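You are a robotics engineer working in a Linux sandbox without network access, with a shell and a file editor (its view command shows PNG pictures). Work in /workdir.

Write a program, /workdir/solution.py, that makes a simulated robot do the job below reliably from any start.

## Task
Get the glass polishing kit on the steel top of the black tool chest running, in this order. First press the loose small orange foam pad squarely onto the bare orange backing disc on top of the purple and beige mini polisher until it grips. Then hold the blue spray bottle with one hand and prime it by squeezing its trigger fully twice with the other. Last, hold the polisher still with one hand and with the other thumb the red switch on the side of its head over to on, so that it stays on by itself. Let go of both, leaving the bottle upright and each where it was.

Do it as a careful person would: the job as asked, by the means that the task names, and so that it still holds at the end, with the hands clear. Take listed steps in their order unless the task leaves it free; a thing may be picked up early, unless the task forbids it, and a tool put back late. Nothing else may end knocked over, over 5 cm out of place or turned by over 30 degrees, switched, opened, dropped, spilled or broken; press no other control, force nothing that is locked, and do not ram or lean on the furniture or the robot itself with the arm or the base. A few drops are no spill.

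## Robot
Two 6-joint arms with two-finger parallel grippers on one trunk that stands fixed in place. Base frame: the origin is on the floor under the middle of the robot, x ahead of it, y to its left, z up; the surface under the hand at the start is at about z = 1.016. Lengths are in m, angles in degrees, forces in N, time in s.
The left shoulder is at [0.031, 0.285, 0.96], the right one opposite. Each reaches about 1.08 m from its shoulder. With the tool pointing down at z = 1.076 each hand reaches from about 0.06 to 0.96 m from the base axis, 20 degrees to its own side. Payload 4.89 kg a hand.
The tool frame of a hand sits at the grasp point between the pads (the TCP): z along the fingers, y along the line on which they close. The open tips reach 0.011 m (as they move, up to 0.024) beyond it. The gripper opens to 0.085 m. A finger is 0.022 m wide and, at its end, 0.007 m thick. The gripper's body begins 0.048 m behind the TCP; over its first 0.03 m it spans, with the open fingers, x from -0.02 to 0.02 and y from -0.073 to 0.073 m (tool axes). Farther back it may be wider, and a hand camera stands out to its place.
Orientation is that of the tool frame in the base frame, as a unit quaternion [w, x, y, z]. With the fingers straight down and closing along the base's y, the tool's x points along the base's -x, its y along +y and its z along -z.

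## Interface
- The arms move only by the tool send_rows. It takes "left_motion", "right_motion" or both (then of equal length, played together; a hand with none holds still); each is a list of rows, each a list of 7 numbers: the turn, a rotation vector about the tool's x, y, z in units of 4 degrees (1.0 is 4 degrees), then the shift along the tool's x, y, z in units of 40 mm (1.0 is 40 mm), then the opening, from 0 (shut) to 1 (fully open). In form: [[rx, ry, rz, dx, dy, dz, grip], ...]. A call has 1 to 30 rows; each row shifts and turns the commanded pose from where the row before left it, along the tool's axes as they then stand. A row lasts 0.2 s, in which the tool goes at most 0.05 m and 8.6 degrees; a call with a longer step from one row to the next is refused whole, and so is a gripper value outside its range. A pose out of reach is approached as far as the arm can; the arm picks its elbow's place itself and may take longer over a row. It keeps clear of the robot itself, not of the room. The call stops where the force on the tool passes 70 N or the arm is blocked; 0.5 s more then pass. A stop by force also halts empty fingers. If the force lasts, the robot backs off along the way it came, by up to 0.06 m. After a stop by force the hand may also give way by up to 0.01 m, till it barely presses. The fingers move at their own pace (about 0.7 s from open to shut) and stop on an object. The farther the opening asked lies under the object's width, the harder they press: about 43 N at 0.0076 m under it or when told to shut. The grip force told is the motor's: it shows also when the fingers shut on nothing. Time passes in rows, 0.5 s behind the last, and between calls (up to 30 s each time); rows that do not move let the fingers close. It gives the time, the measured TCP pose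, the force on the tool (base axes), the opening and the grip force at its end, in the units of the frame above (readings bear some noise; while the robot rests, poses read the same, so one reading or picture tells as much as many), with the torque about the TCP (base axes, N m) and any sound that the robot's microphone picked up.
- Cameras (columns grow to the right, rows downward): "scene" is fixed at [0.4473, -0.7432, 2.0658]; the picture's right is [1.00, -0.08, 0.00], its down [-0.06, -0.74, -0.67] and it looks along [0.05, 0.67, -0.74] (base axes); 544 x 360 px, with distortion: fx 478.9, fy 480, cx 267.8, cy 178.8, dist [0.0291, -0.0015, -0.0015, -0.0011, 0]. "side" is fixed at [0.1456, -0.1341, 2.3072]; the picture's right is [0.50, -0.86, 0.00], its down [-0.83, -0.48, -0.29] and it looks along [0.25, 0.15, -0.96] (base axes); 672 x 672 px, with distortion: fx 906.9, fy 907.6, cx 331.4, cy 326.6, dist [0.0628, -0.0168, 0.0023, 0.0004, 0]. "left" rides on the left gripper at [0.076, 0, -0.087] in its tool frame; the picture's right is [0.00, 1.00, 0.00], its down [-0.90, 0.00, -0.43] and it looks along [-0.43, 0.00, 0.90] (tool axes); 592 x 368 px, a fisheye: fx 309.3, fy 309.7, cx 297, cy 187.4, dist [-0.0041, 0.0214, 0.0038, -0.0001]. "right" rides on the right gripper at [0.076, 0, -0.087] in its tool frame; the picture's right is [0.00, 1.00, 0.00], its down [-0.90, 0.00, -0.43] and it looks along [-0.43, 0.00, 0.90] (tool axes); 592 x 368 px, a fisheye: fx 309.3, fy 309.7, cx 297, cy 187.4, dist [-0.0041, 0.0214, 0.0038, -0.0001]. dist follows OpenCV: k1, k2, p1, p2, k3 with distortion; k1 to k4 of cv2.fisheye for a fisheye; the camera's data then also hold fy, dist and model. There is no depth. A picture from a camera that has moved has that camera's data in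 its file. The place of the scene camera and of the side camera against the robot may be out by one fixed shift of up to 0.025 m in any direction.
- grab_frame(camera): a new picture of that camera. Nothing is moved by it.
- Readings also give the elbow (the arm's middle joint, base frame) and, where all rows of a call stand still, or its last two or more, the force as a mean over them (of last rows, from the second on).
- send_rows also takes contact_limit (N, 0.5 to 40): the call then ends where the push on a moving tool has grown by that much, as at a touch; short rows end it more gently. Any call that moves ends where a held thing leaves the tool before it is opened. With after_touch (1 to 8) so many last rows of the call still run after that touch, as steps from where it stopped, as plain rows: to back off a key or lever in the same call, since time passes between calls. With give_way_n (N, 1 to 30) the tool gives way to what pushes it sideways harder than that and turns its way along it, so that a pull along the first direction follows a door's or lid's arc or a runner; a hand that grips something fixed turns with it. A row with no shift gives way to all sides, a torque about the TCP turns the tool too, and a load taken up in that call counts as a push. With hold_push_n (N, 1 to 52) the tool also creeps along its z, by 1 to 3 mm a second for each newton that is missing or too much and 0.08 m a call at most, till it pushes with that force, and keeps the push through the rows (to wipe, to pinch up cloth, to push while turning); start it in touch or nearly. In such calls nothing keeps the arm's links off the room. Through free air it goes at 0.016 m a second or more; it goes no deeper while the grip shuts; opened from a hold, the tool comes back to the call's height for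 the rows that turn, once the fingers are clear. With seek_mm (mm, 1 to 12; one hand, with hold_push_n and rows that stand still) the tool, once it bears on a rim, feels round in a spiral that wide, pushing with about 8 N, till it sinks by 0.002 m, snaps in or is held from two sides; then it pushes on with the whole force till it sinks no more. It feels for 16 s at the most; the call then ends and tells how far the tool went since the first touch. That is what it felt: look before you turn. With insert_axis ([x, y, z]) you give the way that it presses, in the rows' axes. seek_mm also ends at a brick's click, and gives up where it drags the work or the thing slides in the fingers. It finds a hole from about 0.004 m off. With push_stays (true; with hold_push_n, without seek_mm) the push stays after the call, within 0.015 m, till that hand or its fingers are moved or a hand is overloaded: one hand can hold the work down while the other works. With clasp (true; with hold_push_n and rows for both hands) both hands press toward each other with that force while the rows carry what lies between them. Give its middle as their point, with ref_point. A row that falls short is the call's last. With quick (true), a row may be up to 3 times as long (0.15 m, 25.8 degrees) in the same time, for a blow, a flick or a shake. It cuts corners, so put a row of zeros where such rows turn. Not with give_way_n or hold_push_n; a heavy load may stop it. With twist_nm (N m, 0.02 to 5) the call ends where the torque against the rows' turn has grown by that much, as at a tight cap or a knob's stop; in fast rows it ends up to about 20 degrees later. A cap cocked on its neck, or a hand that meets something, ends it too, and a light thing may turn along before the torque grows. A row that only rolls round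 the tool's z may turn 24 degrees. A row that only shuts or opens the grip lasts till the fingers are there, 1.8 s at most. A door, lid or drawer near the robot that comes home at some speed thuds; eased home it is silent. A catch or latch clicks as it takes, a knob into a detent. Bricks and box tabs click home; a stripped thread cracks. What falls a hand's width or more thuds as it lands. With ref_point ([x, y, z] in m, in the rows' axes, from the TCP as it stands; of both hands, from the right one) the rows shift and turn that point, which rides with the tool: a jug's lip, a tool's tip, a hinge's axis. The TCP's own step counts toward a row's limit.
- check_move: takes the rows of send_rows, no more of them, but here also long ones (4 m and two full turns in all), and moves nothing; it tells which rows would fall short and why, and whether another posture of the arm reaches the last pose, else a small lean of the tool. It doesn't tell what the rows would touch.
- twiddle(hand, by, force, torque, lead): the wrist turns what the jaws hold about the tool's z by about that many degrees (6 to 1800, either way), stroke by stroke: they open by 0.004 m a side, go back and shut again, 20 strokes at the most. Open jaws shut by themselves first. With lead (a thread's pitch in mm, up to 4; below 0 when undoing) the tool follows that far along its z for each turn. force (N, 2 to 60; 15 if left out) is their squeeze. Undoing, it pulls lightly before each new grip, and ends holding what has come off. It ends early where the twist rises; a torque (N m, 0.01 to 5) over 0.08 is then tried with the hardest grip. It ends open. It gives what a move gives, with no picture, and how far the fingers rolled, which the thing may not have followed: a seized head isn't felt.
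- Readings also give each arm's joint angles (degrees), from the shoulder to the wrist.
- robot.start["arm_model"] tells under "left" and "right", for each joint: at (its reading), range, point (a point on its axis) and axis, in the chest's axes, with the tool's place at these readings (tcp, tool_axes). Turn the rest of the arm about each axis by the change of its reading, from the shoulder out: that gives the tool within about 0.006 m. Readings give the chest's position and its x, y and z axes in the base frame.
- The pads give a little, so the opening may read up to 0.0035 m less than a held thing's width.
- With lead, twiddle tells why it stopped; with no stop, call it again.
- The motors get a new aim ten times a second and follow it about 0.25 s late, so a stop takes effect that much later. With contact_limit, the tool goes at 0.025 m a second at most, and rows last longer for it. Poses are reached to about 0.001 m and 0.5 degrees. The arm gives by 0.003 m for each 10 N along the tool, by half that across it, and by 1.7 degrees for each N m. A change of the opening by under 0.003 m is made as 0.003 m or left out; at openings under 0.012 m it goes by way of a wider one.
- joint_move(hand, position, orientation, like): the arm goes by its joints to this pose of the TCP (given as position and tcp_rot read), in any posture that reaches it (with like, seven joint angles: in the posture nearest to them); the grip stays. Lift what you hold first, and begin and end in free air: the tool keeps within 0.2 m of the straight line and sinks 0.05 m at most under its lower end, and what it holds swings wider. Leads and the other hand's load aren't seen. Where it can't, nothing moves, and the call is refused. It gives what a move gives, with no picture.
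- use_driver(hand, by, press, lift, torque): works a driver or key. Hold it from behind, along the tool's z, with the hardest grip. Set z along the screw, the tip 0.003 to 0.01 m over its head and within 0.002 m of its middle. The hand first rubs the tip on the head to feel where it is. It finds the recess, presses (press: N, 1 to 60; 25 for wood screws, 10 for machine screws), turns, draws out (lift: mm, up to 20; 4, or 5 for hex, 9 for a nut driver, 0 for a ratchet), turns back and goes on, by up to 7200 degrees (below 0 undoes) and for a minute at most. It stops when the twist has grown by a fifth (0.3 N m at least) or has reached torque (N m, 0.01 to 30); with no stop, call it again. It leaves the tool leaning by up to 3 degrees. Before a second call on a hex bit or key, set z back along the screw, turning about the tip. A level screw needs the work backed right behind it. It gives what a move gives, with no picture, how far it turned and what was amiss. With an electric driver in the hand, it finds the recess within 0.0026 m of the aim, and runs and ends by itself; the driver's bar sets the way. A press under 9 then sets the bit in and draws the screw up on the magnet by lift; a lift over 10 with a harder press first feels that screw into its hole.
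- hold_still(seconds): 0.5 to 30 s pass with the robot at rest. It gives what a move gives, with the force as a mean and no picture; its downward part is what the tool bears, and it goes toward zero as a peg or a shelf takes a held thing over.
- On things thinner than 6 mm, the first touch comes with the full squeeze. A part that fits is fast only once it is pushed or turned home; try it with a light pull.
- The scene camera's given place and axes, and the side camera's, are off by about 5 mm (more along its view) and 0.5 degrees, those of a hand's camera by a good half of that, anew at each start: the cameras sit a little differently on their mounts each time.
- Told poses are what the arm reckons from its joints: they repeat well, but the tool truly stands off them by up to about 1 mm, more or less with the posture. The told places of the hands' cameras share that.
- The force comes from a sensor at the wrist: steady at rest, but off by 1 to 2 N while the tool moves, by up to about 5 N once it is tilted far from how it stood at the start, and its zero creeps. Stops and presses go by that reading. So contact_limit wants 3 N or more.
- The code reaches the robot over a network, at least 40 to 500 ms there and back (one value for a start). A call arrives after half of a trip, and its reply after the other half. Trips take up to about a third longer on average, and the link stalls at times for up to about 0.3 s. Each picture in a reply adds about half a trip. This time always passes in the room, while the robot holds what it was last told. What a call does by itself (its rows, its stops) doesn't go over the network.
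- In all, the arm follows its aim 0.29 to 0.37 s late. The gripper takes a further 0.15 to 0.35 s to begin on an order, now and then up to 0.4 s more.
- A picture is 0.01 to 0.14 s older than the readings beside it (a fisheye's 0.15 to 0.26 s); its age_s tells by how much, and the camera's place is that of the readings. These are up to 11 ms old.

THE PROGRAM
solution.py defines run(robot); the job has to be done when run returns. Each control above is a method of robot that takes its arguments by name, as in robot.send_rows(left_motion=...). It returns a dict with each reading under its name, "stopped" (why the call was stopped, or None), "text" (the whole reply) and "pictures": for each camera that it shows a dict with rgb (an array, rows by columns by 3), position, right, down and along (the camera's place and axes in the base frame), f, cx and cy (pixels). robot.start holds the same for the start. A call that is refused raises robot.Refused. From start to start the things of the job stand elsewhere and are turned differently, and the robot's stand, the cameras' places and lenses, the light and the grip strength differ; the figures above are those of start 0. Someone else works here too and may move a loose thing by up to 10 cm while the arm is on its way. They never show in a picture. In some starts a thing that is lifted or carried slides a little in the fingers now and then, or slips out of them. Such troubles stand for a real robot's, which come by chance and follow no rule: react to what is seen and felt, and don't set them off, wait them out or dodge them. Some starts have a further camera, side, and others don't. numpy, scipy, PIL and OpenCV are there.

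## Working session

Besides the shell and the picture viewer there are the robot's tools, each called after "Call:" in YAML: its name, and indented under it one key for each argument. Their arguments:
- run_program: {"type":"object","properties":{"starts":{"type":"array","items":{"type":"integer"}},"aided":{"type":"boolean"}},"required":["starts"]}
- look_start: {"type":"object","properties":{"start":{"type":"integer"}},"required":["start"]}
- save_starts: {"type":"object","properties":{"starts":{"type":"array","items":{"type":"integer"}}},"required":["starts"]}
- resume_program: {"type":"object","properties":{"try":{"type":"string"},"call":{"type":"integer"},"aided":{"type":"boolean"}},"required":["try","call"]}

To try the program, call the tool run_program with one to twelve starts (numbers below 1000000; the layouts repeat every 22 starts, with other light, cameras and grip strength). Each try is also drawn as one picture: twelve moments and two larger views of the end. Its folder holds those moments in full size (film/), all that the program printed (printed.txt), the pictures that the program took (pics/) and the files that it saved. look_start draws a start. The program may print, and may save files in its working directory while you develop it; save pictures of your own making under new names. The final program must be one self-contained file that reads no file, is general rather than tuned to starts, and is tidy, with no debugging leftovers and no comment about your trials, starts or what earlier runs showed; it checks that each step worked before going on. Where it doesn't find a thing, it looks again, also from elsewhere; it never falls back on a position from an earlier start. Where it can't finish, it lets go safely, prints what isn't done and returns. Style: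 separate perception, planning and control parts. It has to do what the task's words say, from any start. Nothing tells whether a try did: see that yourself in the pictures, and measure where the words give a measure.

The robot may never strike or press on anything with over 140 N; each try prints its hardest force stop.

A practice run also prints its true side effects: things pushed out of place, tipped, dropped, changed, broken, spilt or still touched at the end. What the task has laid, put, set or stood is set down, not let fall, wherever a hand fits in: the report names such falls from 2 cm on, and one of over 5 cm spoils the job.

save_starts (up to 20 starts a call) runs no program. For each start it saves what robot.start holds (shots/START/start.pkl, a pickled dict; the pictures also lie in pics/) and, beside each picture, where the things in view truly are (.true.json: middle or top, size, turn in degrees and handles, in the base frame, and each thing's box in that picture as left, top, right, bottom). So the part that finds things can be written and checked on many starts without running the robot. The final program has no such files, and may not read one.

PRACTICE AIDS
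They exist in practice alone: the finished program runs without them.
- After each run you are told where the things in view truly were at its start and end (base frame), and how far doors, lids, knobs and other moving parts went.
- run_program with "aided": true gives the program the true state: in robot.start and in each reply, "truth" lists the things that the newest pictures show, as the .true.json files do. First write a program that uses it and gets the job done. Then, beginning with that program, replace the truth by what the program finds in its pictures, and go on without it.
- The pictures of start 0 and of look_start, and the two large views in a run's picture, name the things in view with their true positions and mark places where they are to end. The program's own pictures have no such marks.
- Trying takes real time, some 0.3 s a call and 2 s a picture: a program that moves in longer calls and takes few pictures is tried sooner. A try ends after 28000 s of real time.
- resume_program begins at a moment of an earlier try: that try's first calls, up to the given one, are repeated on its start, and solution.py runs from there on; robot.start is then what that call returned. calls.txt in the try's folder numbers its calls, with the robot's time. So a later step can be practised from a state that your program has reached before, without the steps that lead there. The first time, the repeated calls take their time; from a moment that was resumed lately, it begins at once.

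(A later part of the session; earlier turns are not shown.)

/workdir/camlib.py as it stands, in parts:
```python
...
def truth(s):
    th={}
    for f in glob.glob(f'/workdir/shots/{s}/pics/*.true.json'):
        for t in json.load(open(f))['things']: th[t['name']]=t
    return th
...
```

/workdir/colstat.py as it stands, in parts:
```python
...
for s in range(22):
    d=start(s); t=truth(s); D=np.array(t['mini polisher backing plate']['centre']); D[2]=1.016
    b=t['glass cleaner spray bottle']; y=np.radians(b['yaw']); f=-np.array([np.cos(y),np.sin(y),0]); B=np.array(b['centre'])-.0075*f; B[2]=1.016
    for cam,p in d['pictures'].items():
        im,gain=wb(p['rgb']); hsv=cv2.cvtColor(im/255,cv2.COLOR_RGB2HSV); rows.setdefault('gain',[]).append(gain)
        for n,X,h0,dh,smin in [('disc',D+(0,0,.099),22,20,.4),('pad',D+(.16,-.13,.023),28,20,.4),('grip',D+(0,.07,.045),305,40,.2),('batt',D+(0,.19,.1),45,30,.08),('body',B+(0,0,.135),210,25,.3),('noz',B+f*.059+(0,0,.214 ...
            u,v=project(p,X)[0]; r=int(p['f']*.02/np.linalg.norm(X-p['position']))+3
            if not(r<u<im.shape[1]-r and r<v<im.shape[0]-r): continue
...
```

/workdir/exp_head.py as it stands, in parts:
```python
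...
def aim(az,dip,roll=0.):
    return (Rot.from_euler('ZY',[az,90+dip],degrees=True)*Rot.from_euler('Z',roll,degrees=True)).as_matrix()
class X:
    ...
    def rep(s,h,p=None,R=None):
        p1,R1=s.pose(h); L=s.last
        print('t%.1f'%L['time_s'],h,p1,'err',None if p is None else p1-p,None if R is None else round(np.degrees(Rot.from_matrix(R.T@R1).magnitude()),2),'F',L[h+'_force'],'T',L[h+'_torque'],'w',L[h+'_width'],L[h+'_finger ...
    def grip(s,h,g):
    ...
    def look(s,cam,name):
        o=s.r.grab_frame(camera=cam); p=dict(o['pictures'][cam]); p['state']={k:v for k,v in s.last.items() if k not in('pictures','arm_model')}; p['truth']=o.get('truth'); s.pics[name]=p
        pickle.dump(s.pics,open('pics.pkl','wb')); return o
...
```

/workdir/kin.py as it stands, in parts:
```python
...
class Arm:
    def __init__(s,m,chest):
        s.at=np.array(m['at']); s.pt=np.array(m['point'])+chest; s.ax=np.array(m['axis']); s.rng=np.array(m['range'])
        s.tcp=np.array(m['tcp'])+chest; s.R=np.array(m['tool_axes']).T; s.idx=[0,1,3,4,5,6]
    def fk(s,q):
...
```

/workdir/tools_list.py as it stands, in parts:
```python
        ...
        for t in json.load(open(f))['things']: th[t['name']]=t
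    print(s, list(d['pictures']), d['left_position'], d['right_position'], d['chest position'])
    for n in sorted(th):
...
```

```bash
cd /workdir && cat > main.py <<'E'
"""Fit the pad to the mini polisher, prime the spray bottle and switch the polisher on.

Lengths are in metres, angles in degrees, forces in newtons. A thing's place is
[x, y, z, heading] of its foot in the base frame.
"""
import itertools
import re
from collections import namedtuple

import cv2
import numpy as np
from scipy.ndimage import map_coordinates, maximum_filter
from scipy.spatial.transform import Rotation


class Unfinished(Exception):
    """The job can't be carried on."""


# ----------------------------------------------------------------------------------------------
# Geometry
# ----------------------------------------------------------------------------------------------

TOP = 1.016
UP = np.array([0.0, 0.0, 1.0])
OPEN = 0.085
SIDES = ("left", "right")

Pose = namedtuple("Pose", "position axes")


def unit(vectors):
    return vectors / (np.linalg.norm(vectors, axis=-1, keepdims=True) + 1e-12)


def wrapped(angle):
    return (angle + 180.0) % 360.0 - 180.0


def apart(first, second):
    """The horizontal distance between two points or places."""
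    return float(np.hypot(first[0] - second[0], first[1] - second[1]))


def level(heading):
    """The horizontal unit vector with this heading."""
    return np.array([np.cos(np.radians(heading)), np.sin(np.radians(heading)), 0.0])


def turn(axis, angle):
    return cv2.Rodrigues(np.radians(angle) * np.asarray(axis, float))[0]


def turn_between(first, second):
    """The rotation vector, in radians and the first axes, that leads to the second axes."""
    return Rotation.from_matrix(first.T @ second).as_rotvec()


def pointing(heading, dip):
    """Tool axes with the fingers along a heading, dipped below level, and the camera beneath."""
    return turn(UP, heading) @ turn([0, 1, 0], 90.0 + dip)


def moved(pose, shift):
    return Pose(pose.position + shift, pose.axes)


def backed(pose, distance):
    return moved(pose, -distance * pose.axes[:, 2])


def between(start, end, step, angle):
    """Evenly spaced poses on the straight way from start (left out) to end."""
    shift, rotation = end.position - start.position, turn_between(start.axes, end.axes)
    count = int(max(np.linalg.norm(shift) / step, np.degrees(np.linalg.norm(rotation)) / angle)) + 1
    return [Pose(start.position + shift * share, start.axes @ cv2.Rodrigues(rotation * share)[0])
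            for share in np.arange(1, count + 1) / count]


def put(place, points):
    """Points given in a thing's own axes, in the base frame."""
    return np.asarray(points, float) @ turn(UP, place[3]).T + place[:3]


def rings(profile, count=48):
    """Points on level circles about the z axis, given as (radius, height)."""
    return np.array([radius * level(angle) + height * UP for radius, height in profile
                     for angle in np.arange(count) * 360.0 / count])


def barrel(radius, start, end, height):
    """Points on the two ends of a cylinder that lies along x."""
    return rings([(radius, start), (radius, end)], 24)[:, [2, 0, 1]] + height * UP


def lattice(xs, ys, zs):
    return np.array(list(itertools.product(xs, ys, zs)), float)


# ----------------------------------------------------------------------------------------------
# The things, each in its own axes
# ----------------------------------------------------------------------------------------------

# Ranges of hue, saturation and brightness, and the mix of red, green and blue that shows edges.
Colour = namedtuple("Colour", "hue saturation brightness mix")
ORANGE = Colour((12, 46), (0.42, 1.0), (0.20, 2.0), (1, 0, -1))
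RED = Colour((340, 10), (0.40, 1.0), (0.18, 2.0), (1, -1, 0))
PURPLE = Colour((280, 338), (0.14, 0.6), (0.12, 2.0), (0.6, -1, 0.4))
BEIGE = Colour((28, 80), (0.06, 0.34), (0.30, 2.0), None)
BLUE = Colour((188, 226), (0.26, 0.8), (0.22, 2.0), (-1, 0, 1))
NAVY = Colour((212, 245), (0.42, 1.0), (0.12, 2.0), (-0.5, -0.5, 1))
BLACK = Colour((0, 359.99), (0.0, 0.3), (0.0, 0.6), None)

# A convex part of one colour; its outline counts where coordinate `axis` lies within `span`.
Part = namedtuple("Part", "colour points axis span")
# A box with its upright edges rounded by `radius`, which adds to its half sizes.
Solid = namedtuple("Solid", "centre half radius")
# `inside` shows `colour` and `outside` doesn't, with x toward the camera; `marks` tell the heading.
Thing = namedtuple("Thing", "name colour inside outside marks parts solids")

PAD_HEIGHT = 0.023
DISC_HEIGHT = 0.099
HANDLE = (0.084, 0.0, 0.040)
SWITCH_ON = (-0.0105, 0.045, 0.031)
LAMP = (-0.029, 0.038, 0.031)
BOTTLE_WAIST = (0.0, 0.0, 0.090)
TRIGGER = (0.047, 0.0, 0.165)

DISC_PART = Part(ORANGE, rings([(0.036, DISC_HEIGHT), (0.036, 0.092)]), 2, (0.098, 1.0))
STACK_PART = Part(ORANGE, rings([(0.0375, 0.1205), (0.036, 0.092)]), 2, (0.119, 1.0))
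GRIP_PART = Part(PURPLE, barrel(0.031, 0.040, 0.098, 0.031), 0, (0.050, 0.086))
SWITCH_PART = Part(RED, lattice((-0.013, 0.013), (0.039, 0.0445), (0.023, 0.039)), 2, (0.0, 1.0))

# x runs from the disc toward the battery, y toward the side with the switch.
POLISHER = Thing(
    "polisher", ORANGE, rings([(0.0, 0.098), (0.014, 0.098), (0.027, 0.098)], 8),
    rings([(0.058, 0.098)], 16),
    [(PURPLE, lattice((0.06, 0.075, 0.09), (-0.015, 0.0, 0.015), (0.04,))),
     (BEIGE, lattice((0.155, 0.19, 0.225), (-0.022, 0.0, 0.022), (0.095,)))],
    [DISC_PART, GRIP_PART, SWITCH_PART],
    [Solid((0.0, 0.0, 0.061), (0.0, 0.0, 0.061), 0.038),
     Solid((0.0, 0.0, 0.032), (0.035, 0.028, 0.032), 0.010),
     Solid((0.090, 0.0, 0.031), (0.050, 0.030, 0.031), 0.0),
     Solid((0.191, 0.0, 0.050), (0.052, 0.037, 0.050), 0.0),
     Solid((0.221, 0.012, 0.054), (0.0, 0.0, 0.054), 0.007),
     Solid((0.255, 0.0, 0.022), (0.012, 0.012, 0.012), 0.0)])
POLISHER_WITH_PAD = POLISHER._replace(
    inside=POLISHER.inside + 0.012 * UP, outside=rings([(0.062, 0.110)], 16),
    parts=[STACK_PART, GRIP_PART, SWITCH_PART])
POLISHER_SIDE = POLISHER_WITH_PAD._replace(parts=[SWITCH_PART])

PAD = Thing(
    "pad", ORANGE, rings([(0.0, 0.02), (0.014, 0.02), (0.028, 0.02)], 8),
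    rings([(0.060, 0.014)], 16), [],
    [Part(ORANGE, rings([(0.0375, PAD_HEIGHT), (0.036, 0.002)]), 2, (0.022, 1.0))],
    [Solid((0.0, 0.0, 0.0115), (0.0, 0.0, 0.0115), 0.038)])

# x runs along the nozzle.
BOTTLE = Thing(
    "bottle", BLUE,
    np.array([(0.75 * radius, side * radius, height) for side in (-0.6, 0.0, 0.6)
              for radius, height in ((0.033, 0.122), (0.029, 0.136), (0.023, 0.150))]),
    np.vstack([lattice((0.0,), (-0.053, 0.053), (0.10, 0.12, 0.14)),
               lattice((0.0,), (-0.038, 0.038), (0.165,)),
               lattice((0.0,), (-0.008, 0.008), (0.195, 0.215))]),
    [(NAVY, lattice((0.057, 0.062), (-0.003, 0.003), (0.214,))),
     (BLACK, lattice((0.025, 0.035, 0.045), (-0.003, 0.003), (0.212,)))],
    [Part(BLUE, rings([(0.035, 0.112), (0.031, 0.130), (0.025, 0.145), (0.018, 0.160),
                       (0.014, 0.171)]), 2, (0.0, 0.160)),
     Part(NAVY, barrel(0.008, 0.052, 0.066, 0.214), 2, (0.0, 1.0))],
    [Solid((0.0, 0.0, 0.066), (0.0, 0.0, 0.066), 0.035),
     Solid((0.0, 0.0, 0.160), (0.0, 0.0, 0.030), 0.024),
     Solid((0.0165, 0.0, 0.211), (0.050, 0.011, 0.013), 0.0)])


# ----------------------------------------------------------------------------------------------
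# Perception
# ----------------------------------------------------------------------------------------------

WORK_AREA = ((0.30, -0.55), (1.05, 0.65))

Sighting = namedtuple("Sighting", "place spread shown")


class View:
    """One picture, white-balanced, with its camera model."""

    def __init__(self, camera, picture):
        self.camera = camera
        self.position = np.array(picture["position"], float)
        self.axes = np.array([picture["right"], picture["down"], picture["along"]], float).T
        self.focal = np.array([picture["f"], picture.get("fy", picture["f"])], float)
        self.centre = np.array([picture["cx"], picture["cy"]], float)
        self.dist = np.r_[np.array(picture.get("dist", []), float), np.zeros(5)]
        self.fisheye = picture.get("model") == "fisheye"
        rgb = cv2.GaussianBlur(np.asarray(picture["rgb"], np.float32) / 255, (0, 0), 0.9)
        bright = rgb.max(axis=2)
        grey = rgb[(bright - rgb.min(axis=2) < 0.25 * bright) & (bright > 0.15) & (bright < 0.92)]
        if len(grey) > 500:
            rgb *= np.median(grey.mean(axis=1, keepdims=True) / grey, axis=0)
        self.rgb = rgb
        self.hsv = cv2.cvtColor(rgb, cv2.COLOR_RGB2HSV)
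        self.masks = {}

    def project(self, points):
        x, y, z = np.moveaxis((points - self.position) @ self.axes, -1, 0)
        k = self.dist
        if self.fisheye:
            radius = np.hypot(x, y) + 1e-12
            angle = np.minimum(np.arctan2(radius, z), 1.5)
            s = angle ** 2
            scale = angle * (1 + s * (k[0] + s * (k[1] + s * (k[2] + s * k[3])))) / radius
            u, v = x * scale, y * scale
        else:
            x, y = (np.clip(c / np.maximum(z, 1e-6), -1.2, 1.2) for c in (x, y))
            s = x * x + y * y
            scale = 1 + s * (k[0] + s * (k[1] + s * k[4]))
            u = x * scale + 2 * k[2] * x * y + k[3] * (s + 2 * x * x)
            v = y * scale + 2 * k[3] * x * y + k[2] * (s + 2 * y * y)
        return np.stack([u, v], axis=-1) * self.focal + self.centre

    def holds(self, pixels):
        return np.all((pixels > 2) & (pixels < np.array(self.rgb.shape[1::-1]) - 3), axis=-1)

    def mask(self, colour):
        if colour not in self.masks:
            hue, saturation, brightness = np.moveaxis(self.hsv, -1, 0)
            mask = (hue - colour.hue[0]) % 360 <= (colour.hue[1] - colour.hue[0]) % 360
            mask &= (saturation >= colour.saturation[0]) & (saturation <= colour.saturation[1])
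            mask &= (brightness >= colour.brightness[0]) & (brightness <= colour.brightness[1])
            self.masks[colour] = mask.astype(np.float32)
        return self.masks[colour]

    def share(self, colour, points):
        """For each set of points, the share of them that show the colour."""
        return sample(self.mask(colour), self.project(points)).mean(axis=-1)

    def screened(self, point, balls):
        """Whether one of the balls (x, y, z, radius) stands between the camera and the point."""
        sight, offsets = unit(point - self.position), balls[:, :3] - self.position
        depth = offsets @ sight
        aside = np.linalg.norm(offsets - depth[:, None] * sight, axis=1)
        return bool(np.any((aside < balls[:, 3]) & (depth > 0)
                           & (depth < np.linalg.norm(point - self.position))))

    def pixels_per_metre(self, point):
        return self.focal[0] / np.linalg.norm(point - self.position)


def sample(image, pixels):
    return map_coordinates(image, [pixels[..., 1], pixels[..., 0]], order=1)


def spot(view, thing, area, height, screens):
    """Where in the area the thing's colours fit the picture best: (score, place)."""
    x, y = np.meshgrid(*(np.arange(low, high, 0.006) for low, high in zip(*area)))
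    feet = np.stack([x, y, np.full_like(x, height)], axis=-1)
    ahead = unit((view.position - feet) * (1, 1, 0))[..., None, :]

    def share(points):
        return view.share(thing.colour, feet[..., None, :] + points[:, :1] * ahead
                          + points[:, 1:2] * np.cross(UP, ahead) + points[:, 2:] * UP)

    fit = share(thing.inside) * (1 - share(thing.outside)) ** 3
    smooth = cv2.GaussianBlur(fit, (0, 0), 1.0)
    peaks = [tuple(peak) for peak in np.argwhere((smooth == maximum_filter(smooth, 7)) & (fit > 0.3))]
    best = (0.0, None)
    for peak in sorted(peaks, key=lambda peak: -smooth[peak])[:12]:
        if view.screened(feet[peak] + thing.inside[:, 2].mean() * UP, screens):
            continue
        places = [np.r_[feet[peak], heading] for heading in np.arange(0.0, 360.0, 4.0)]
        marked = np.ones(len(places))
        for colour, points in thing.marks:
            marked *= 0.1 + 0.9 * view.share(colour, np.array([put(p, points) for p in places]))
        score = fit[peak] * (0.3 + 0.7 * np.sqrt(marked.max()))
        if score > best[0]:
            best = (score, places[np.argmax(np.roll(marked, 1) + marked + np.roll(marked, -1))])
    return best


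def locate(views, thing, screens):
    """The thing's rough place on the top that most pictures agree on, or None."""
    votes = []
    for view in views:
        score, place = spot(view, thing, WORK_AREA, TOP, screens)
        if score > 0.5:
            votes.append((score * (1.5 if view.camera in SIDES else 1.0), place))
    if not votes:
        return None
    groups = [[vote for vote in votes if apart(vote[1], place) < 0.05] for _, place in votes]
    weights, places = map(np.array, zip(*max(groups, key=lambda g: sum(w for w, _ in g))))
    return np.r_[np.average(places[:, :3], axis=0, weights=weights), places[weights.argmax(), 3]]


def outline(view, part, place):
    """Points on the part's outline, in the thing's axes, and their outward normals in pixels."""
    rays = put(place, part.points) - view.position
    sight = unit(rays.mean(axis=0))
    across = unit(np.cross(sight, view.axes[:, 1]))
    flat = rays @ np.c_[across, np.cross(sight, across)] / np.maximum(rays @ sight, 1e-3)[:, None]
    corners = part.points[cv2.convexHull(flat.astype(np.float32), returnPoints=False)[:, 0]]
    points, tangents = [], []
    for start, end in zip(corners, np.roll(corners, -1, axis=0)):
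        count = int(np.linalg.norm(end - start) / 0.003) + 1
        points += [start + (end - start) * (k + 0.5) / count for k in range(count)]
        tangents += [unit(end - start)] * count
    points, tangents = np.array(points), np.array(tangents)
    pixels = view.project(put(place, points))
    along = view.project(put(place, points + 0.001 * tangents)) - pixels
    normals = unit(along[:, ::-1] * (1, -1))
    normals *= np.sign(np.sum(normals * (pixels - pixels.mean(axis=0)), axis=1))[:, None]
    keep = ((points[:, part.axis] >= part.span[0]) & (points[:, part.axis] <= part.span[1])
            & view.holds(pixels))
    return points[keep], normals[keep]


def edges(view, colour, pixels, normals, reach):
    """How far out along each normal the colour ends, in pixels; NaN where it doesn't."""
    steps = np.arange(-reach - 3.0, reach + 3.01, 0.5)
    line = pixels[:, None] + steps[:, None] * normals[:, None]
    tone = sample(view.rgb @ np.float32(colour.mix), line)
    mask = sample(view.mask(colour), line)
    fall = tone[:, 4:-8] - tone[:, 8:-4]
    ends = (mask[:, :-12] > 0.5) & (mask[:, 12:] < 0.5) & view.holds(line[:, 12:])
    rows = np.arange(len(pixels))
    peak = np.clip(np.argmax(fall * ends, axis=1), 1, fall.shape[1] - 2)
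    before, top, after = (fall[rows, peak + k] for k in (-1, 0, 1))
    fine = np.clip(0.5 * (after - before) / np.maximum(2 * top - before - after, 1e-6), -1, 1)
    sharp = ends[rows, peak] & (top > 0.2 * tone[rows, peak]) & (top > 0.012)
    return np.where(sharp, steps[peak + 6] + 0.5 * fine, np.nan)


def refine(view, thing, guess):
    """Fits the outlines of the thing's parts to the picture.

    Gives the place as this camera sees it, its covariance, and for each part the share of its
    outline that lies on an edge.
    """
    place = guess.copy()
    prior = np.diag(1 / np.array([0.03, 0.03, 0.008, 30.0]) ** 2)
    nudges = np.diag([1e-4, 1e-4, 1e-4, 0.1])
    for reach in (0.012, 0.008, 0.004, 0.003, 0.002):
        slopes, gaps, shown = [], [], []
        for part in thing.parts:
            points, normals = outline(view, part, place)
            pixels = view.project(put(place, points))
            scale = view.pixels_per_metre(put(place, part.points.mean(axis=0)))
            gap = edges(view, part.colour, pixels, normals, max(3, round(reach * scale)))
            slope = np.stack([np.sum((view.project(put(place + nudge, points)) - pixels) * normals,
                                     axis=1) / nudge.sum() for nudge in nudges], axis=1)
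            slopes.append(slope[np.isfinite(gap)])
            gaps.append(gap[np.isfinite(gap)])
            shown.append(np.sum(np.abs(gap) < 1.0 + 0.001 * scale) / max(len(gap), 16))
        slope, gap, step = np.vstack(slopes), np.concatenate(gaps), np.zeros(4)
        for tolerance in np.geomspace(400 * reach + 1, 1.0, 6):
            weight = 0.5 / (1 + ((gap - slope @ step) / tolerance) ** 2)
            certainty = slope.T @ (slope * weight[:, None]) + prior
            step = np.linalg.solve(certainty, slope.T @ (weight * gap) + prior @ (guess - place))
        place = place + step
    ray = put(place, thing.parts[0].points.mean(axis=0)) - view.position
    spread = np.linalg.inv(certainty) + np.diag([0.0007, 0.0007, 0.0007, 0.7]) ** 2
    spread[:3, :3] += np.outer(0.012 * ray, 0.012 * ray)
    return Sighting(place, spread, shown)


def recognise(view, thing, expected, screens):
    """The best fit of the thing at or around its expected place, or None."""
    guesses = [expected]
    _, found = spot(view, thing, (expected[:2] - 0.14, expected[:2] + 0.14), expected[2], screens)
    if found is not None:
        guesses += [found, np.r_[found[:3], expected[3]]]
    sightings = [refine(view, thing, guess) for guess in guesses]
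    sightings = [s for s in sightings if s.shown[0] > 0.4 and abs(s.place[2] - expected[2]) < 0.016]
    if not sightings:
        return None
    best = max(sum(s.shown) for s in sightings)
    return next(s for s in sightings if sum(s.shown) > best - 0.15)


def lamp_lit(view, place):
    """Whether the lamp on the polisher's head is brighter than the housing around it."""
    across = rings([(0.0, 0.0), (0.0015, 0.0), (0.003, 0.0), (0.007, 0.0)], 12)[:, [0, 2, 1]]
    green = sample(view.rgb[..., 1], view.project(put(place, across + LAMP)))
    lamp, housing = green[:-12], np.median(green[-12:])
    return bool(np.percentile(lamp, 25) > 0.8 * housing and lamp.max() > min(1.1 * housing, 0.9))


class Tracker:
    """A Kalman filter over the things' places and the mounting errors of the hand cameras."""

    SLOTS = {"left": slice(0, 3), "right": slice(3, 6), "polisher": slice(6, 10),
             "bottle": slice(10, 14), "pad": slice(14, 18)}

    def __init__(self):
        self.state = np.zeros(18)
        self.spread = np.diag(np.r_[[0.003, 0.003, 0.005] * 2, np.ones(12)] ** 2)
        self.standing = {}

    def place(self, thing):
        return self.state[self.SLOTS[thing.name]].copy()

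    def doubt(self, thing):
        """Standard deviations of the thing's place."""
        return np.sqrt(np.diag(self.spread)[self.SLOTS[thing.name]])

    def reset(self, thing, place, doubt, heading_doubt=30.0):
        slot = self.SLOTS[thing.name]
        self.state[slot] = place
        self.spread[slot, :] = self.spread[:, slot] = 0.0
        self.spread[slot, slot] = np.diag([doubt, doubt, 0.0007, heading_doubt]) ** 2
        self.standing[thing.name] = thing

    def take_away(self, thing):
        self.standing.pop(thing.name, None)

    def centre_in(self, thing, grasp, point):
        """The closing fingers have brought this point of the thing midway between them."""
        place, closing = self.place(thing), unit(grasp.axes[:, 1] * (1, 1, 0))
        place[:3] += closing * (closing @ (grasp.position - put(place, point)))
        self.reset(thing, place, 0.002, max(2.0, self.doubt(thing)[3]))

    def expected(self, view, thing):
        """The thing's place as it should appear to a hand camera."""
        return self.place(thing) - np.r_[view.axes @ self.state[self.SLOTS[view.camera]], 0.0]

    def update(self, view, thing, sighting):
        """Takes in a sighting; one that is far from what was expected starts the thing afresh."""
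        link = np.zeros((4, len(self.state)))
        link[:, self.SLOTS[thing.name]] = np.eye(4)
        link[:3, self.SLOTS[view.camera]] = -view.axes

        def compare():
            surprise = sighting.place - link @ self.state
            surprise[3] = wrapped(surprise[3])
            return surprise, np.linalg.inv(link @ self.spread @ link.T + sighting.spread)

        surprise, certainty = compare()
        if surprise @ certainty @ surprise > 25.0:
            self.reset(thing, self.place(thing) + surprise * (1, 1, 0, 1), 0.03)
            surprise, certainty = compare()
        gain = self.spread @ link.T @ certainty
        self.state = self.state + gain @ surprise
        self.spread = self.spread - gain @ link @ self.spread


# ----------------------------------------------------------------------------------------------
# Planning
# ----------------------------------------------------------------------------------------------

HOME = {"left": Pose(np.array([0.36, 0.33, TOP + 0.31]), pointing(0, 90)),
        "right": Pose(np.array([0.36, -0.28, TOP + 0.29]), pointing(0, 90))}
LOOKOUTS = [
    HOME,
    {"left": Pose(np.array([0.42, 0.46, TOP + 0.31]), pointing(-30, 70)),
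     "right": Pose(np.array([0.48, -0.36, TOP + 0.22]), pointing(20, 75))},
    {"left": Pose(np.array([0.42, 0.18, TOP + 0.31]), pointing(15, 75)),
     "right": Pose(np.array([0.48, -0.16, TOP + 0.24]), pointing(-15, 75))}]

# Balls (x, y, z, radius) in tool axes: the gripper's body with its camera, and a pad in its grip.
HAND_BALLS = np.array([
    (0.0, 0.0, -0.072, 0.024), (0.0, 0.0, -0.100, 0.034), (0.0, 0.0, -0.130, 0.042),
    (-0.038, 0.0, -0.100, 0.020), (0.058, 0.0, -0.122, 0.022),
    (0.087, -0.008, -0.102, 0.023), (0.087, 0.008, -0.102, 0.023)])
PAD_BALLS = np.c_[rings([(0.026, 0.012)], 8), np.full(8, 0.012)]
FINGER_BALLS = 8
MARGIN = 0.025

Stance = namedtuple("Stance", "joints opening")


class Arm:
    """Kinematics and bulk of one arm."""

    def __init__(self, model, reading):
        chest, axes = np.array(reading["chest position"]), np.array(reading["chest axes"]).T
        self.used = [k for k, axis in enumerate(model["axis"]) if np.any(axis)]
        self.rest, self.limits = (np.array(model[key], float)[self.used] for key in ("at", "range"))
        self.points = np.array(model["point"])[self.used] @ axes.T + chest
        self.directions = unit(np.array(model["axis"])[self.used] @ axes.T)
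        self.tool = Pose(axes @ model["tcp"] + chest,
                         Rotation.from_matrix(axes @ np.array(model["tool_axes"]).T).as_matrix())

    def forward(self, joints):
        """The tool's pose, and a point and the direction of each joint's axis."""
        rotation, shift, points, directions = np.eye(3), np.zeros(3), [], []
        for point, direction, angle in zip(self.points, self.directions, joints - self.rest):
            points.append(rotation @ point + shift)
            directions.append(rotation @ direction)
            step = turn(directions[-1], angle)
            rotation, shift = step @ rotation, step @ (shift - points[-1]) + points[-1]
        tool = Pose(rotation @ self.tool.position + shift, rotation @ self.tool.axes)
        return tool, np.array(points), np.array(directions)

    def solve(self, joints, goal):
        """Joint angles near the given ones that reach the goal with ease, or None."""
        for _ in range(12):
            tool, points, directions = self.forward(joints)
            error = np.r_[goal.position - tool.position,
                          0.3 * cv2.Rodrigues(goal.axes @ tool.axes.T)[0][:, 0]]
            if np.linalg.norm(error) < 0.001:
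                inside = np.all((joints > self.limits[:, 0] + 3) & (joints < self.limits[:, 1] - 3))
                bent = np.linalg.norm(np.cross(directions[3], directions[5])) > 0.25
                return joints if inside and bent else None
            slope = np.r_[np.cross(directions, tool.position - points).T, 0.3 * directions.T]
            step = slope.T @ np.linalg.solve(slope @ slope.T + 1e-5 * np.eye(6), error)
            joints = joints + np.degrees(step * min(1.0, 0.3 / np.abs(step).max()))
        return None

    def follow(self, joints, goal, step=0.03, angle=8.0):
        """Joint angles along the straight way to the goal, or None."""
        track = []
        for pose in between(self.forward(joints)[0], goal, step, angle):
            joints = self.solve(joints, pose)
            if joints is None:
                return None
            track.append(joints)
        return track

    def links(self, joints):
        """Balls that fill the arm up to its flange."""
        tool, (_, shoulder, elbow, forearm, wrist, flange), _ = self.forward(joints)
        aside, along = unit(wrist - forearm), tool.axes[:, 2]
        links = [(shoulder, elbow + 0.131 * aside, 0.060, 7), (elbow + 0.09 * aside, elbow, 0.060, 3),
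                 (elbow, forearm, 0.043, 11), (forearm - 0.015 * aside, wrist, 0.043, 5),
                 (wrist, flange - 0.1 * along, 0.043, 4), (flange - 0.118 * along, flange, 0.043, 5)]
        return np.vstack([np.linspace((*start, radius), (*end, radius), count)
                          for start, end, radius, count in links])

    def balls(self, stance, laden=False):
        """Balls that fill the arm and its hand; those of the fingers come first."""
        half, tip = stance.opening / 2, 0.024 - 0.013 * (stance.opening / OPEN) ** 2
        finger = np.array([(0.005, half + 0.003, tip - 0.006, 0.006),
                           (-0.005, half + 0.003, tip - 0.006, 0.006),
                           (0.0, half + 0.007, tip - 0.032, 0.012),
                           (0.0, 0.032 + 0.5 * half, -0.060, 0.020)])
        hand = np.vstack([finger[:3], finger[:3] * (1, -1, 1, 1), finger[3], finger[3] * (1, -1, 1, 1),
                          HAND_BALLS] + [PAD_BALLS] * laden)
        tool = self.forward(stance.joints)[0]
        hand[:, :3] = hand[:, :3] @ tool.axes.T + tool.position
        return np.vstack([hand, self.links(stance.joints)])


class Planner:
    """Chooses poses and ways that keep an arm off the room, the things and the other arm."""

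    def __init__(self, start, tracker):
        self.arms = {side: Arm(start["arm_model"][side], start) for side in SIDES}
        self.tracker = tracker
        self.cabinet = np.array([0.60, 0.0, TOP, 0.0])

    def note_cabinet(self):
        """A wall cabinet overhangs the top from just behind where the polisher first stands."""
        self.cabinet[:2] = self.tracker.place(POLISHER)[:2]

    def obstacles(self):
        """(name, place, solid, allowance) of all that stands still."""
        found = [("top", np.array([0.85, 0.0, TOP, 0.0]), Solid((0, 0, -0.5), (0.5, 0.9, 0.5), 0), 0),
                 ("cabinet", self.cabinet, Solid((0.36, -0.45, 0.97), (0.3, 0.5, 0.5), 0), 0)]
        for thing in self.tracker.standing.values():
            allowance = max(0.0, self.tracker.doubt(thing)[:2].max() - 0.003)
            found += [(thing.name, self.tracker.place(thing), s, allowance) for s in thing.solids]
        return found

    def gaps(self, side, stances, tracks, laden=False, touching=None):
        """For each of the arm's joint settings, its distance from each obstacle."""
        other = SIDES[side == "left"]
        balls = np.array([self.arms[side].balls(Stance(joints, stances[side].opening), laden)
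                          for joints in tracks])
        columns = []
        for name, place, solid, allowance in self.obstacles():
            near = balls[:, 6:] if name == touching else balls
            over = np.abs((near[..., :3] - put(place, solid.centre)) @ turn(UP, place[3])) - solid.half
            flat = outside_by(over[..., 0], over[..., 1]) - solid.radius - allowance
            columns.append((outside_by(flat, over[..., 2]) - near[..., 3]).min(axis=1))
        if other in stances:
            theirs = self.arms[other].balls(stances[other])
            spans = np.linalg.norm(balls[:, :, None, :3] - theirs[:, :3], axis=-1)
            columns.append((spans - balls[:, :, None, 3] - theirs[:, 3]).min(axis=(1, 2)))
        return np.array(columns).T

    def posture(self, side, pose):
        """The joint angles with which the arm takes the pose when it comes from home, or None."""
        joints = self.arms[side].rest
        for goal in (HOME[side], pose):
            track = self.arms[side].follow(joints, goal, 0.15, 25.0)
            if track is None:
                return None
            joints = track[-1]
        return joints

    def choose(self, side, options, opening, thing, stances=None):
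        """Of (pose, drawback) options for work on a thing, the pose with the most room."""
        best, lowest = None, np.inf
        stances = {**(stances or {}), side: Stance(None, opening)}
        for pose, drawback in options:
            postures = [self.posture(side, pose), self.posture(side, backed(pose, 0.07))]
            if any(joints is None for joints in postures):
                continue
            gaps = self.gaps(side, stances, postures, touching=thing.name).min(axis=0)
            cost = drawback + np.sum((np.maximum(0.0, MARGIN - gaps) / 0.01) ** 2)
            if cost < lowest:
                best, lowest = pose, cost
        if best is None:
            raise Unfinished(f"the {side} hand can't reach the {thing.name}")
        return best

    def route(self, side, stances, goal, laden=False):
        """Corners of the shortest of some simple ways to the goal that has room, or None."""
        arm, joints = self.arms[side], stances[side].joints
        start = arm.forward(joints)[0]

        def exits(pose):
            back = backed(pose, 0.08)
            return [[], [back]] + [first + [moved(corner, rise * UP)] for rise in (0.04, 0.1, 0.17, 0.25)
                                   for first, corner in (([], pose), ([back], back))]

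        def length(corners):
            return sum(np.linalg.norm(b.position - a.position) + 0.03
                       for a, b in zip([start] + corners, corners))

        ways = sorted((out + middle + home[::-1] + [goal] for out in exits(start)
                       for middle in ([], [HOME[side]]) for home in exits(goal)), key=length)
        best, most = None, 0.012 - MARGIN
        for corners in ways[:120]:
            track = [joints]
            for corner in corners:
                leg = arm.follow(track[-1], corner)
                if leg is None:
                    break
                track += leg
            else:
                gaps = self.gaps(side, stances, track, laden)
                ramp = 0.003 * np.arange(len(track))[:, None]
                wanted = np.minimum(MARGIN, np.minimum(gaps[0] + ramp, gaps[-1] + ramp[::-1]))
                slack = np.min(gaps - wanted)
                if slack > -0.003:
                    return corners
                if slack > most and np.all(gaps > np.minimum(0.004, wanted - 0.004)):
                    best, most = corners, slack
        return best

    def over_disc(self, heading):
        foot = self.tracker.place(POLISHER)[:3]
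        return Pose(foot + 0.15 * UP - 0.02 * level(heading), pointing(heading, 90))

    def pad_grasp(self):
        grasp = self.tracker.place(PAD)[:3] + 0.021 * UP
        options = [(Pose(grasp, pointing(heading, 90)), abs(heading) / 60)
                   for heading in (0, 30, -30, 60, -60, 90, -90, 120)]
        return self.choose("right", options, OPEN, PAD)

    def over_bottle(self):
        foot = self.tracker.place(BOTTLE)[:3]
        return Pose(foot + 0.28 * UP - 0.06 * level(-25), pointing(-25, 70))

    def bottle_grasp(self):
        """From the side, the fingers closing about the way in which the trigger is pushed."""
        place, options = self.tracker.place(BOTTLE), []
        for across, skew, dip in itertools.product((90, -90), (0, -15, 15, -30, 30), (30, 40)):
            axes = pointing(place[3] + across + skew, dip)
            drawback = (skew / 20) ** 2 + (dip - 30) / 10 + 3 * max(0.0, axes[1, 2] - axes[0, 2] / 9)
            if axes[0, 2] > -0.3:
                options.append((backed(Pose(put(place, BOTTLE_WAIST), axes), 0.004), drawback))
        return self.choose("left", options, OPEN, BOTTLE)

    def trigger_touch(self, stances):
        """The shut fingers' upper edge on the trigger."""
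        place, options = self.tracker.place(BOTTLE), []
        for skew, dip in itertools.product((0, -12, 12), (30, 36, 42, 25)):
            axes = pointing(place[3] + 180 + skew, dip)
            pose = Pose(put(place, TRIGGER) - axes @ (-0.011, 0.0, 0.024), axes)
            options.append((pose, abs(skew) / 4 + abs(dip - 30) / 12))
        return self.choose("right", options, 0.0, BOTTLE, stances)

    def polisher_grasp(self):
        """From above, between the pad and the battery, leaning off the pad."""
        place, options = self.tracker.place(POLISHER), []
        for flip, lean, roll in itertools.product((0, 180), (10, 5), (0, 8, -8, 16, -16)):
            axes = (turn(level(place[3]), roll) @ turn(level(place[3] + 90), lean)
                    @ pointing(place[3] + flip, 90))
            options.append((Pose(put(place, HANDLE), axes), (roll / 14) ** 2))
        return self.choose("left", options, OPEN, POLISHER)

    def switch_touch(self, stances):
        """A corner of the shut fingers on the half of the rocker that switches on."""
        place, options = self.tracker.place(POLISHER), []
        for skew, dip in itertools.product((15, 25, 8), (55, 48)):
            axes = pointing(place[3] - 90 + skew, dip)
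            pose = Pose(put(place, SWITCH_ON) - axes @ (-0.011, -0.007, 0.024), axes)
            options.append((pose, abs(skew - 15) / 8 + abs(dip - 55) / 7))
        return self.choose("right", options, 0.0, POLISHER, stances)


def outside_by(first, second):
    """Signed distance from a corner, given the signed distances from its two faces."""
    return (np.hypot(np.maximum(first, 0), np.maximum(second, 0))
            + np.minimum(np.maximum(first, second), 0))


# ----------------------------------------------------------------------------------------------
# Control
# ----------------------------------------------------------------------------------------------

class Link:
    """The robot with its latest readings and all that it has heard."""

    def __init__(self, robot):
        self.robot = robot
        self.reading = robot.start
        self.cameras = list(robot.start["pictures"])
        self.sounds = []

    def send(self, side, rows, **options):
        self.reading = self.robot.send_rows(**{f"{side}_motion": rows}, **options)
        self.listen(self.reading)
        return not self.reading["stopped"]

    def view(self, camera):
        reply = self.robot.grab_frame(camera=camera)
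        self.listen(reply)
        return View(camera, reply["pictures"][camera])

    def listen(self, reply):
        self.sounds += re.findall(r"heard: (.*)", reply.get("text") or "")

    def count(self, sound):
        return sum(line.count(sound) for line in self.sounds)


class Hand:
    """Straight moves and grips of one hand; `aim` is the pose that it was last sent to."""

    def __init__(self, link, side):
        self.link, self.side = link, side
        self.aim, self.opening = self.pose(), min(OPEN, self.read("width"))

    def read(self, name):
        return np.array(self.link.reading[f"{self.side}_{name}"], float)

    def pose(self):
        w, x, y, z = self.read("tcp_rot")
        return Pose(self.read("position"), Rotation.from_quat([x, y, z, w]).as_matrix())

    def row(self, rotation=(0, 0, 0), shift=(0, 0, 0)):
        return [float(v) for v in (*np.degrees(rotation) / 4, *np.divide(shift, 0.04),
                                   self.opening / OPEN)]

    def move(self, corners, step=0.045, **options):
        """Goes through the corners and comes to rest; False if something stopped it."""
        rows = []
        for corner in corners:
            for pose in between(self.aim, corner, step, 8.0):
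                rows.append(self.row(turn_between(self.aim.axes, pose.axes),
                                     self.aim.axes.T @ (pose.position - self.aim.position)))
                self.aim = pose
            rows.append(self.row())
        rows.append(self.row())
        for first in range(0, len(rows), 30):
            if not self.link.send(self.side, rows[first:first + 30], **options):
                self.aim = self.pose()
                return False
        return True

    def travel(self, corners, step=0.045):
        """A move through free air; False if the hand didn't get there."""
        if not self.move(corners, step):
            return False
        pose = self.pose()
        miss = np.linalg.norm(pose.position - self.aim.position)
        twist = np.degrees(np.linalg.norm(turn_between(pose.axes, self.aim.axes)))
        if miss < 0.002 and twist < 1.2:
            return True
        self.aim = pose
        return (miss < 0.02 and self.move(corners[-1:], step)
                and np.linalg.norm(self.pose().position - self.aim.position) < 0.004)

    def feel(self, goal, force, step=0.005):
        """Moves slowly toward the goal; True if it met this much force on the way."""
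        return not self.move([goal], step, contact_limit=force)

    def grip(self, opening):
        self.opening = opening
        if not self.link.send(self.side, [self.row()]):
            self.aim = self.pose()

    def grips(self, narrowest, widest, force):
        return narrowest < self.read("width") < widest and self.read("finger_force") > force


# ----------------------------------------------------------------------------------------------
# The job
# ----------------------------------------------------------------------------------------------

class Job:
    def __init__(self, robot):
        self.link = Link(robot)
        self.hands = {side: Hand(self.link, side) for side in SIDES}
        self.left, self.right = self.hands["left"], self.hands["right"]
        self.tracker = Tracker()
        self.planner = Planner(robot.start, self.tracker)
        self.polisher = POLISHER
        self.carrying = False

    # Moving and looking

    def stances(self):
        return {side: Stance(hand.read("joint angles")[self.planner.arms[side].used], hand.opening)
                for side, hand in self.hands.items()}

    def go(self, side, goal, step=0.045):
        """Takes a hand to the goal by a clear way; False if it was stopped."""
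        corners = self.planner.route(side, self.stances(), goal, self.carrying and side == "right")
        if corners is None:
            raise Unfinished(f"the {side} hand has no clear way")
        return self.hands[side].travel(corners, step)

    def reach(self, side, goal):
        if not (self.go(side, goal) or self.go(side, goal)):
            raise Unfinished(f"the {side} hand is held up")

    def screens(self, thing):
        """What could be taken for the thing, or hide it: the arms, and the disc for the pad."""
        balls = np.vstack([self.planner.arms[side].links(stance.joints)
                           for side, stance in self.stances().items()]) + (0, 0, 0, 0.01)
        if thing is PAD and POLISHER.name in self.tracker.standing:
            disc = self.tracker.place(POLISHER)[:3] + DISC_HEIGHT * UP
            balls = np.vstack([balls, np.r_[disc, 0.03 + 2 * self.tracker.doubt(POLISHER)[0]]])
        return balls

    def find(self, thing, views):
        place = locate(views, thing, self.screens(thing))
        if place is not None:
            self.tracker.reset(thing, place, 0.015)
        return place is not None

    def search(self, thing):
        """Looks for the thing with all cameras, the free hands going to one lookout after another."""
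        for lookout in LOOKOUTS:
            for side, hand in self.hands.items():
                if hand.opening == OPEN:
                    self.reach(side, lookout[side])
            if self.find(thing, [self.link.view(camera) for camera in self.link.cameras]):
                return
        raise Unfinished(f"the {thing.name} can't be found")

    def observe(self, side, thing):
        """Measures the thing with a hand's camera; gives the picture if it shows the thing."""
        view = self.link.view(side)
        sighting = recognise(view, thing, self.tracker.expected(view, thing), self.screens(thing))
        if sighting is None:
            return None
        self.tracker.update(view, thing, sighting)
        return view

    def close_in(self, side, thing, stations):
        """Looks at the thing from each station in turn, and starts over if it has been moved."""
        for _ in range(7):
            for station in stations:
                before = self.tracker.place(thing)
                self.reach(side, station())
                if self.observe(side, thing) is None:
                    self.tracker.reset(thing, before, 0.03)
                    self.search(thing)
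                    break
                if apart(before, self.tracker.place(thing)) > 0.025:
                    break
            else:
                return
        raise Unfinished(f"the {thing.name} can't be measured")

    # The steps

    def survey(self):
        views = [View(camera, picture) for camera, picture in self.link.reading["pictures"].items()]
        missing = [thing for thing in (POLISHER, BOTTLE, PAD) if not self.find(thing, views)]
        for side, hand in self.hands.items():
            hand.grip(OPEN) if hand.opening < OPEN - 0.002 else setattr(hand, "opening", OPEN)
            rise = HOME[side].position[2] - hand.aim.position[2]
            if side == "left" and rise > 0.01:
                hand.travel([moved(hand.aim, rise * UP)])
        for thing in (POLISHER, BOTTLE):
            if thing.name in [lost.name for lost in missing]:
                self.search(thing)
        self.planner.note_cabinet()
        self.close_in("left", BOTTLE, [self.planner.over_bottle])
        self.reach("left", HOME["left"])
        self.close_in("right", POLISHER, [lambda: self.planner.over_disc(80),
                                          lambda: self.planner.over_disc(0)])
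        if PAD.name in [lost.name for lost in missing]:
            self.search(PAD)

    def fit_pad(self):
        for _ in range(6):
            if self.take_pad() and self.set_pad() and self.pad_offset() < 0.0025:
                break
        else:
            raise Unfinished("the pad doesn't lie squarely on the disc")
        self.press_pad()
        self.polisher = POLISHER_WITH_PAD
        self.tracker.take_away(PAD)

    def pad_offset(self):
        return apart(self.tracker.place(PAD), self.tracker.place(POLISHER))

    def take_pad(self):
        hand, grasp = self.right, self.planner.pad_grasp
        if self.tracker.place(PAD)[2] < TOP + 0.05:
            self.close_in("right", PAD, [lambda: backed(grasp(), 0.075), lambda: backed(grasp(), 0.028)])
        goal = grasp()
        self.reach("right", backed(goal, 0.025))
        if not hand.feel(goal, 4.0):
            hand.grip(0.058)
            self.carrying = hand.grips(0.05, 0.07, 2.0)
        if not self.carrying:
            hand.grip(OPEN)
            hand.travel([backed(goal, 0.04)])
            self.observe("right", PAD)
        return self.carrying

    def set_pad(self):
        """Carries the pad, low over the top as far as it can, and sets it down on the disc."""
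        hand = self.right
        self.tracker.take_away(PAD)
        if self.bring_pad():
            if hand.feel(moved(hand.aim, -0.022 * UP), 3.0, 0.0015) and hand.grips(0.05, 0.07, 2.0):
                self.tracker.reset(PAD, np.r_[hand.aim.position[:2], TOP + DISC_HEIGHT, 0.0], 0.005)
                self.carrying = False
                hand.grip(OPEN)
                hand.travel([moved(hand.aim, 0.034 * UP)])
                if self.observe("right", PAD) is not None:
                    return True
            elif hand.grips(0.05, 0.07, 2.0):
                raise Unfinished("the pad doesn't meet the disc")
        self.carrying = False
        hand.grip(OPEN)
        self.search(PAD)
        return False

    def bring_pad(self):
        """Brings the held pad to just over the disc; False if it slips out."""
        hand, height = self.right, TOP + DISC_HEIGHT + PAD_HEIGHT + 0.015

        def carry(x, y, z):
            self.go("right", Pose(np.array([x, y, z]), hand.aim.axes), 0.025)
            return hand.grips(0.05, 0.07, 2.0)

        if hand.aim.position[2] > TOP + DISC_HEIGHT:
            if not carry(*hand.aim.position[:2], height):
                return False
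        else:
            if not carry(*hand.aim.position + 0.012 * UP):
                return False
            disc = self.tracker.place(POLISHER)
            outward = unit((hand.aim.position - disc[:3]) * (1, 1, 0))
            beside = disc[:3] + outward * min(0.105, apart(disc, hand.aim.position))
            if outward @ level(disc[3]) < 0 and not carry(*beside[:2], hand.aim.position[2]):
                return False
            if not (carry(*hand.aim.position[:2], height) and carry(*beside[:2], height)):
                return False
            if self.observe("right", POLISHER) is None:
                self.search(POLISHER)
                return self.bring_pad()
        return carry(*self.tracker.place(POLISHER)[:2], height)

    def press_pad(self):
        hand, snaps = self.right, self.link.count("snap")
        over = Pose(self.tracker.place(POLISHER)[:3] + 0.155 * UP, hand.aim.axes)
        hand.travel([over])
        hand.grip(0.0)
        for force in (22.0, 30.0, 38.0):
            hand.feel(moved(over, -0.028 * UP), force, 0.00125)
            hand.travel([over])
            if self.link.count("snap") > snaps:
                break
        hand.grip(OPEN)
        if self.link.count("snap") == snaps and not self.pad_resists():
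            raise Unfinished("the pad doesn't grip")
        if self.observe("right", PAD) is None or self.pad_offset() > 0.006:
            raise Unfinished("the pad doesn't sit squarely")

    def pad_resists(self):
        """Tries the pad with a light pull."""
        hand, over = self.right, self.right.aim
        low = Pose(self.tracker.place(PAD)[:3] + (PAD_HEIGHT + 0.001) * UP, over.axes)
        hand.travel([low])
        idle = hand.read("force")[2]
        hand.grip(0.064)
        for lift in (0.002, 0.003, 0.004, 0.005):
            hand.move([moved(low, lift * UP)])
            resists = hand.read("force")[2] < idle - 3.0
            if resists:
                break
        hand.move([low])
        hand.grip(OPEN)
        hand.travel([over])
        return resists

    def prime_bottle(self):
        self.reach("right", HOME["right"])
        self.hold(BOTTLE, BOTTLE_WAIST, self.planner.bottle_grasp, 0.08, 0.070,
                  [self.planner.over_bottle])
        strokes = 0
        for _ in range(4):
            self.aim_at(BOTTLE, self.planner.trigger_touch, 0.075, 0.025)
            ahead = level(self.tracker.place(BOTTLE)[3])
            ready = moved(self.planner.trigger_touch(self.stances()), 0.018 * ahead)
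            self.reach("right", moved(ready, 0.015 * ahead))
            self.right.grip(0.0)
            self.right.travel([ready])
            while strokes < 2 and self.squeeze_trigger(ready, ahead):
                strokes += 1
            self.right.travel([moved(ready, 0.03 * ahead)])
            self.right.grip(OPEN)
            if strokes == 2:
                break
        else:
            raise Unfinished(f"the trigger was squeezed fully {strokes} times")
        self.reach("right", HOME["right"])
        self.release(0.08)
        if self.observe("left", BOTTLE) is None:
            raise Unfinished("the bottle isn't seen standing")

    def hold(self, thing, point, grasp, distance, width, stations):
        """Closes the left hand on the thing where it stands."""
        hand = self.left
        for _ in range(4):
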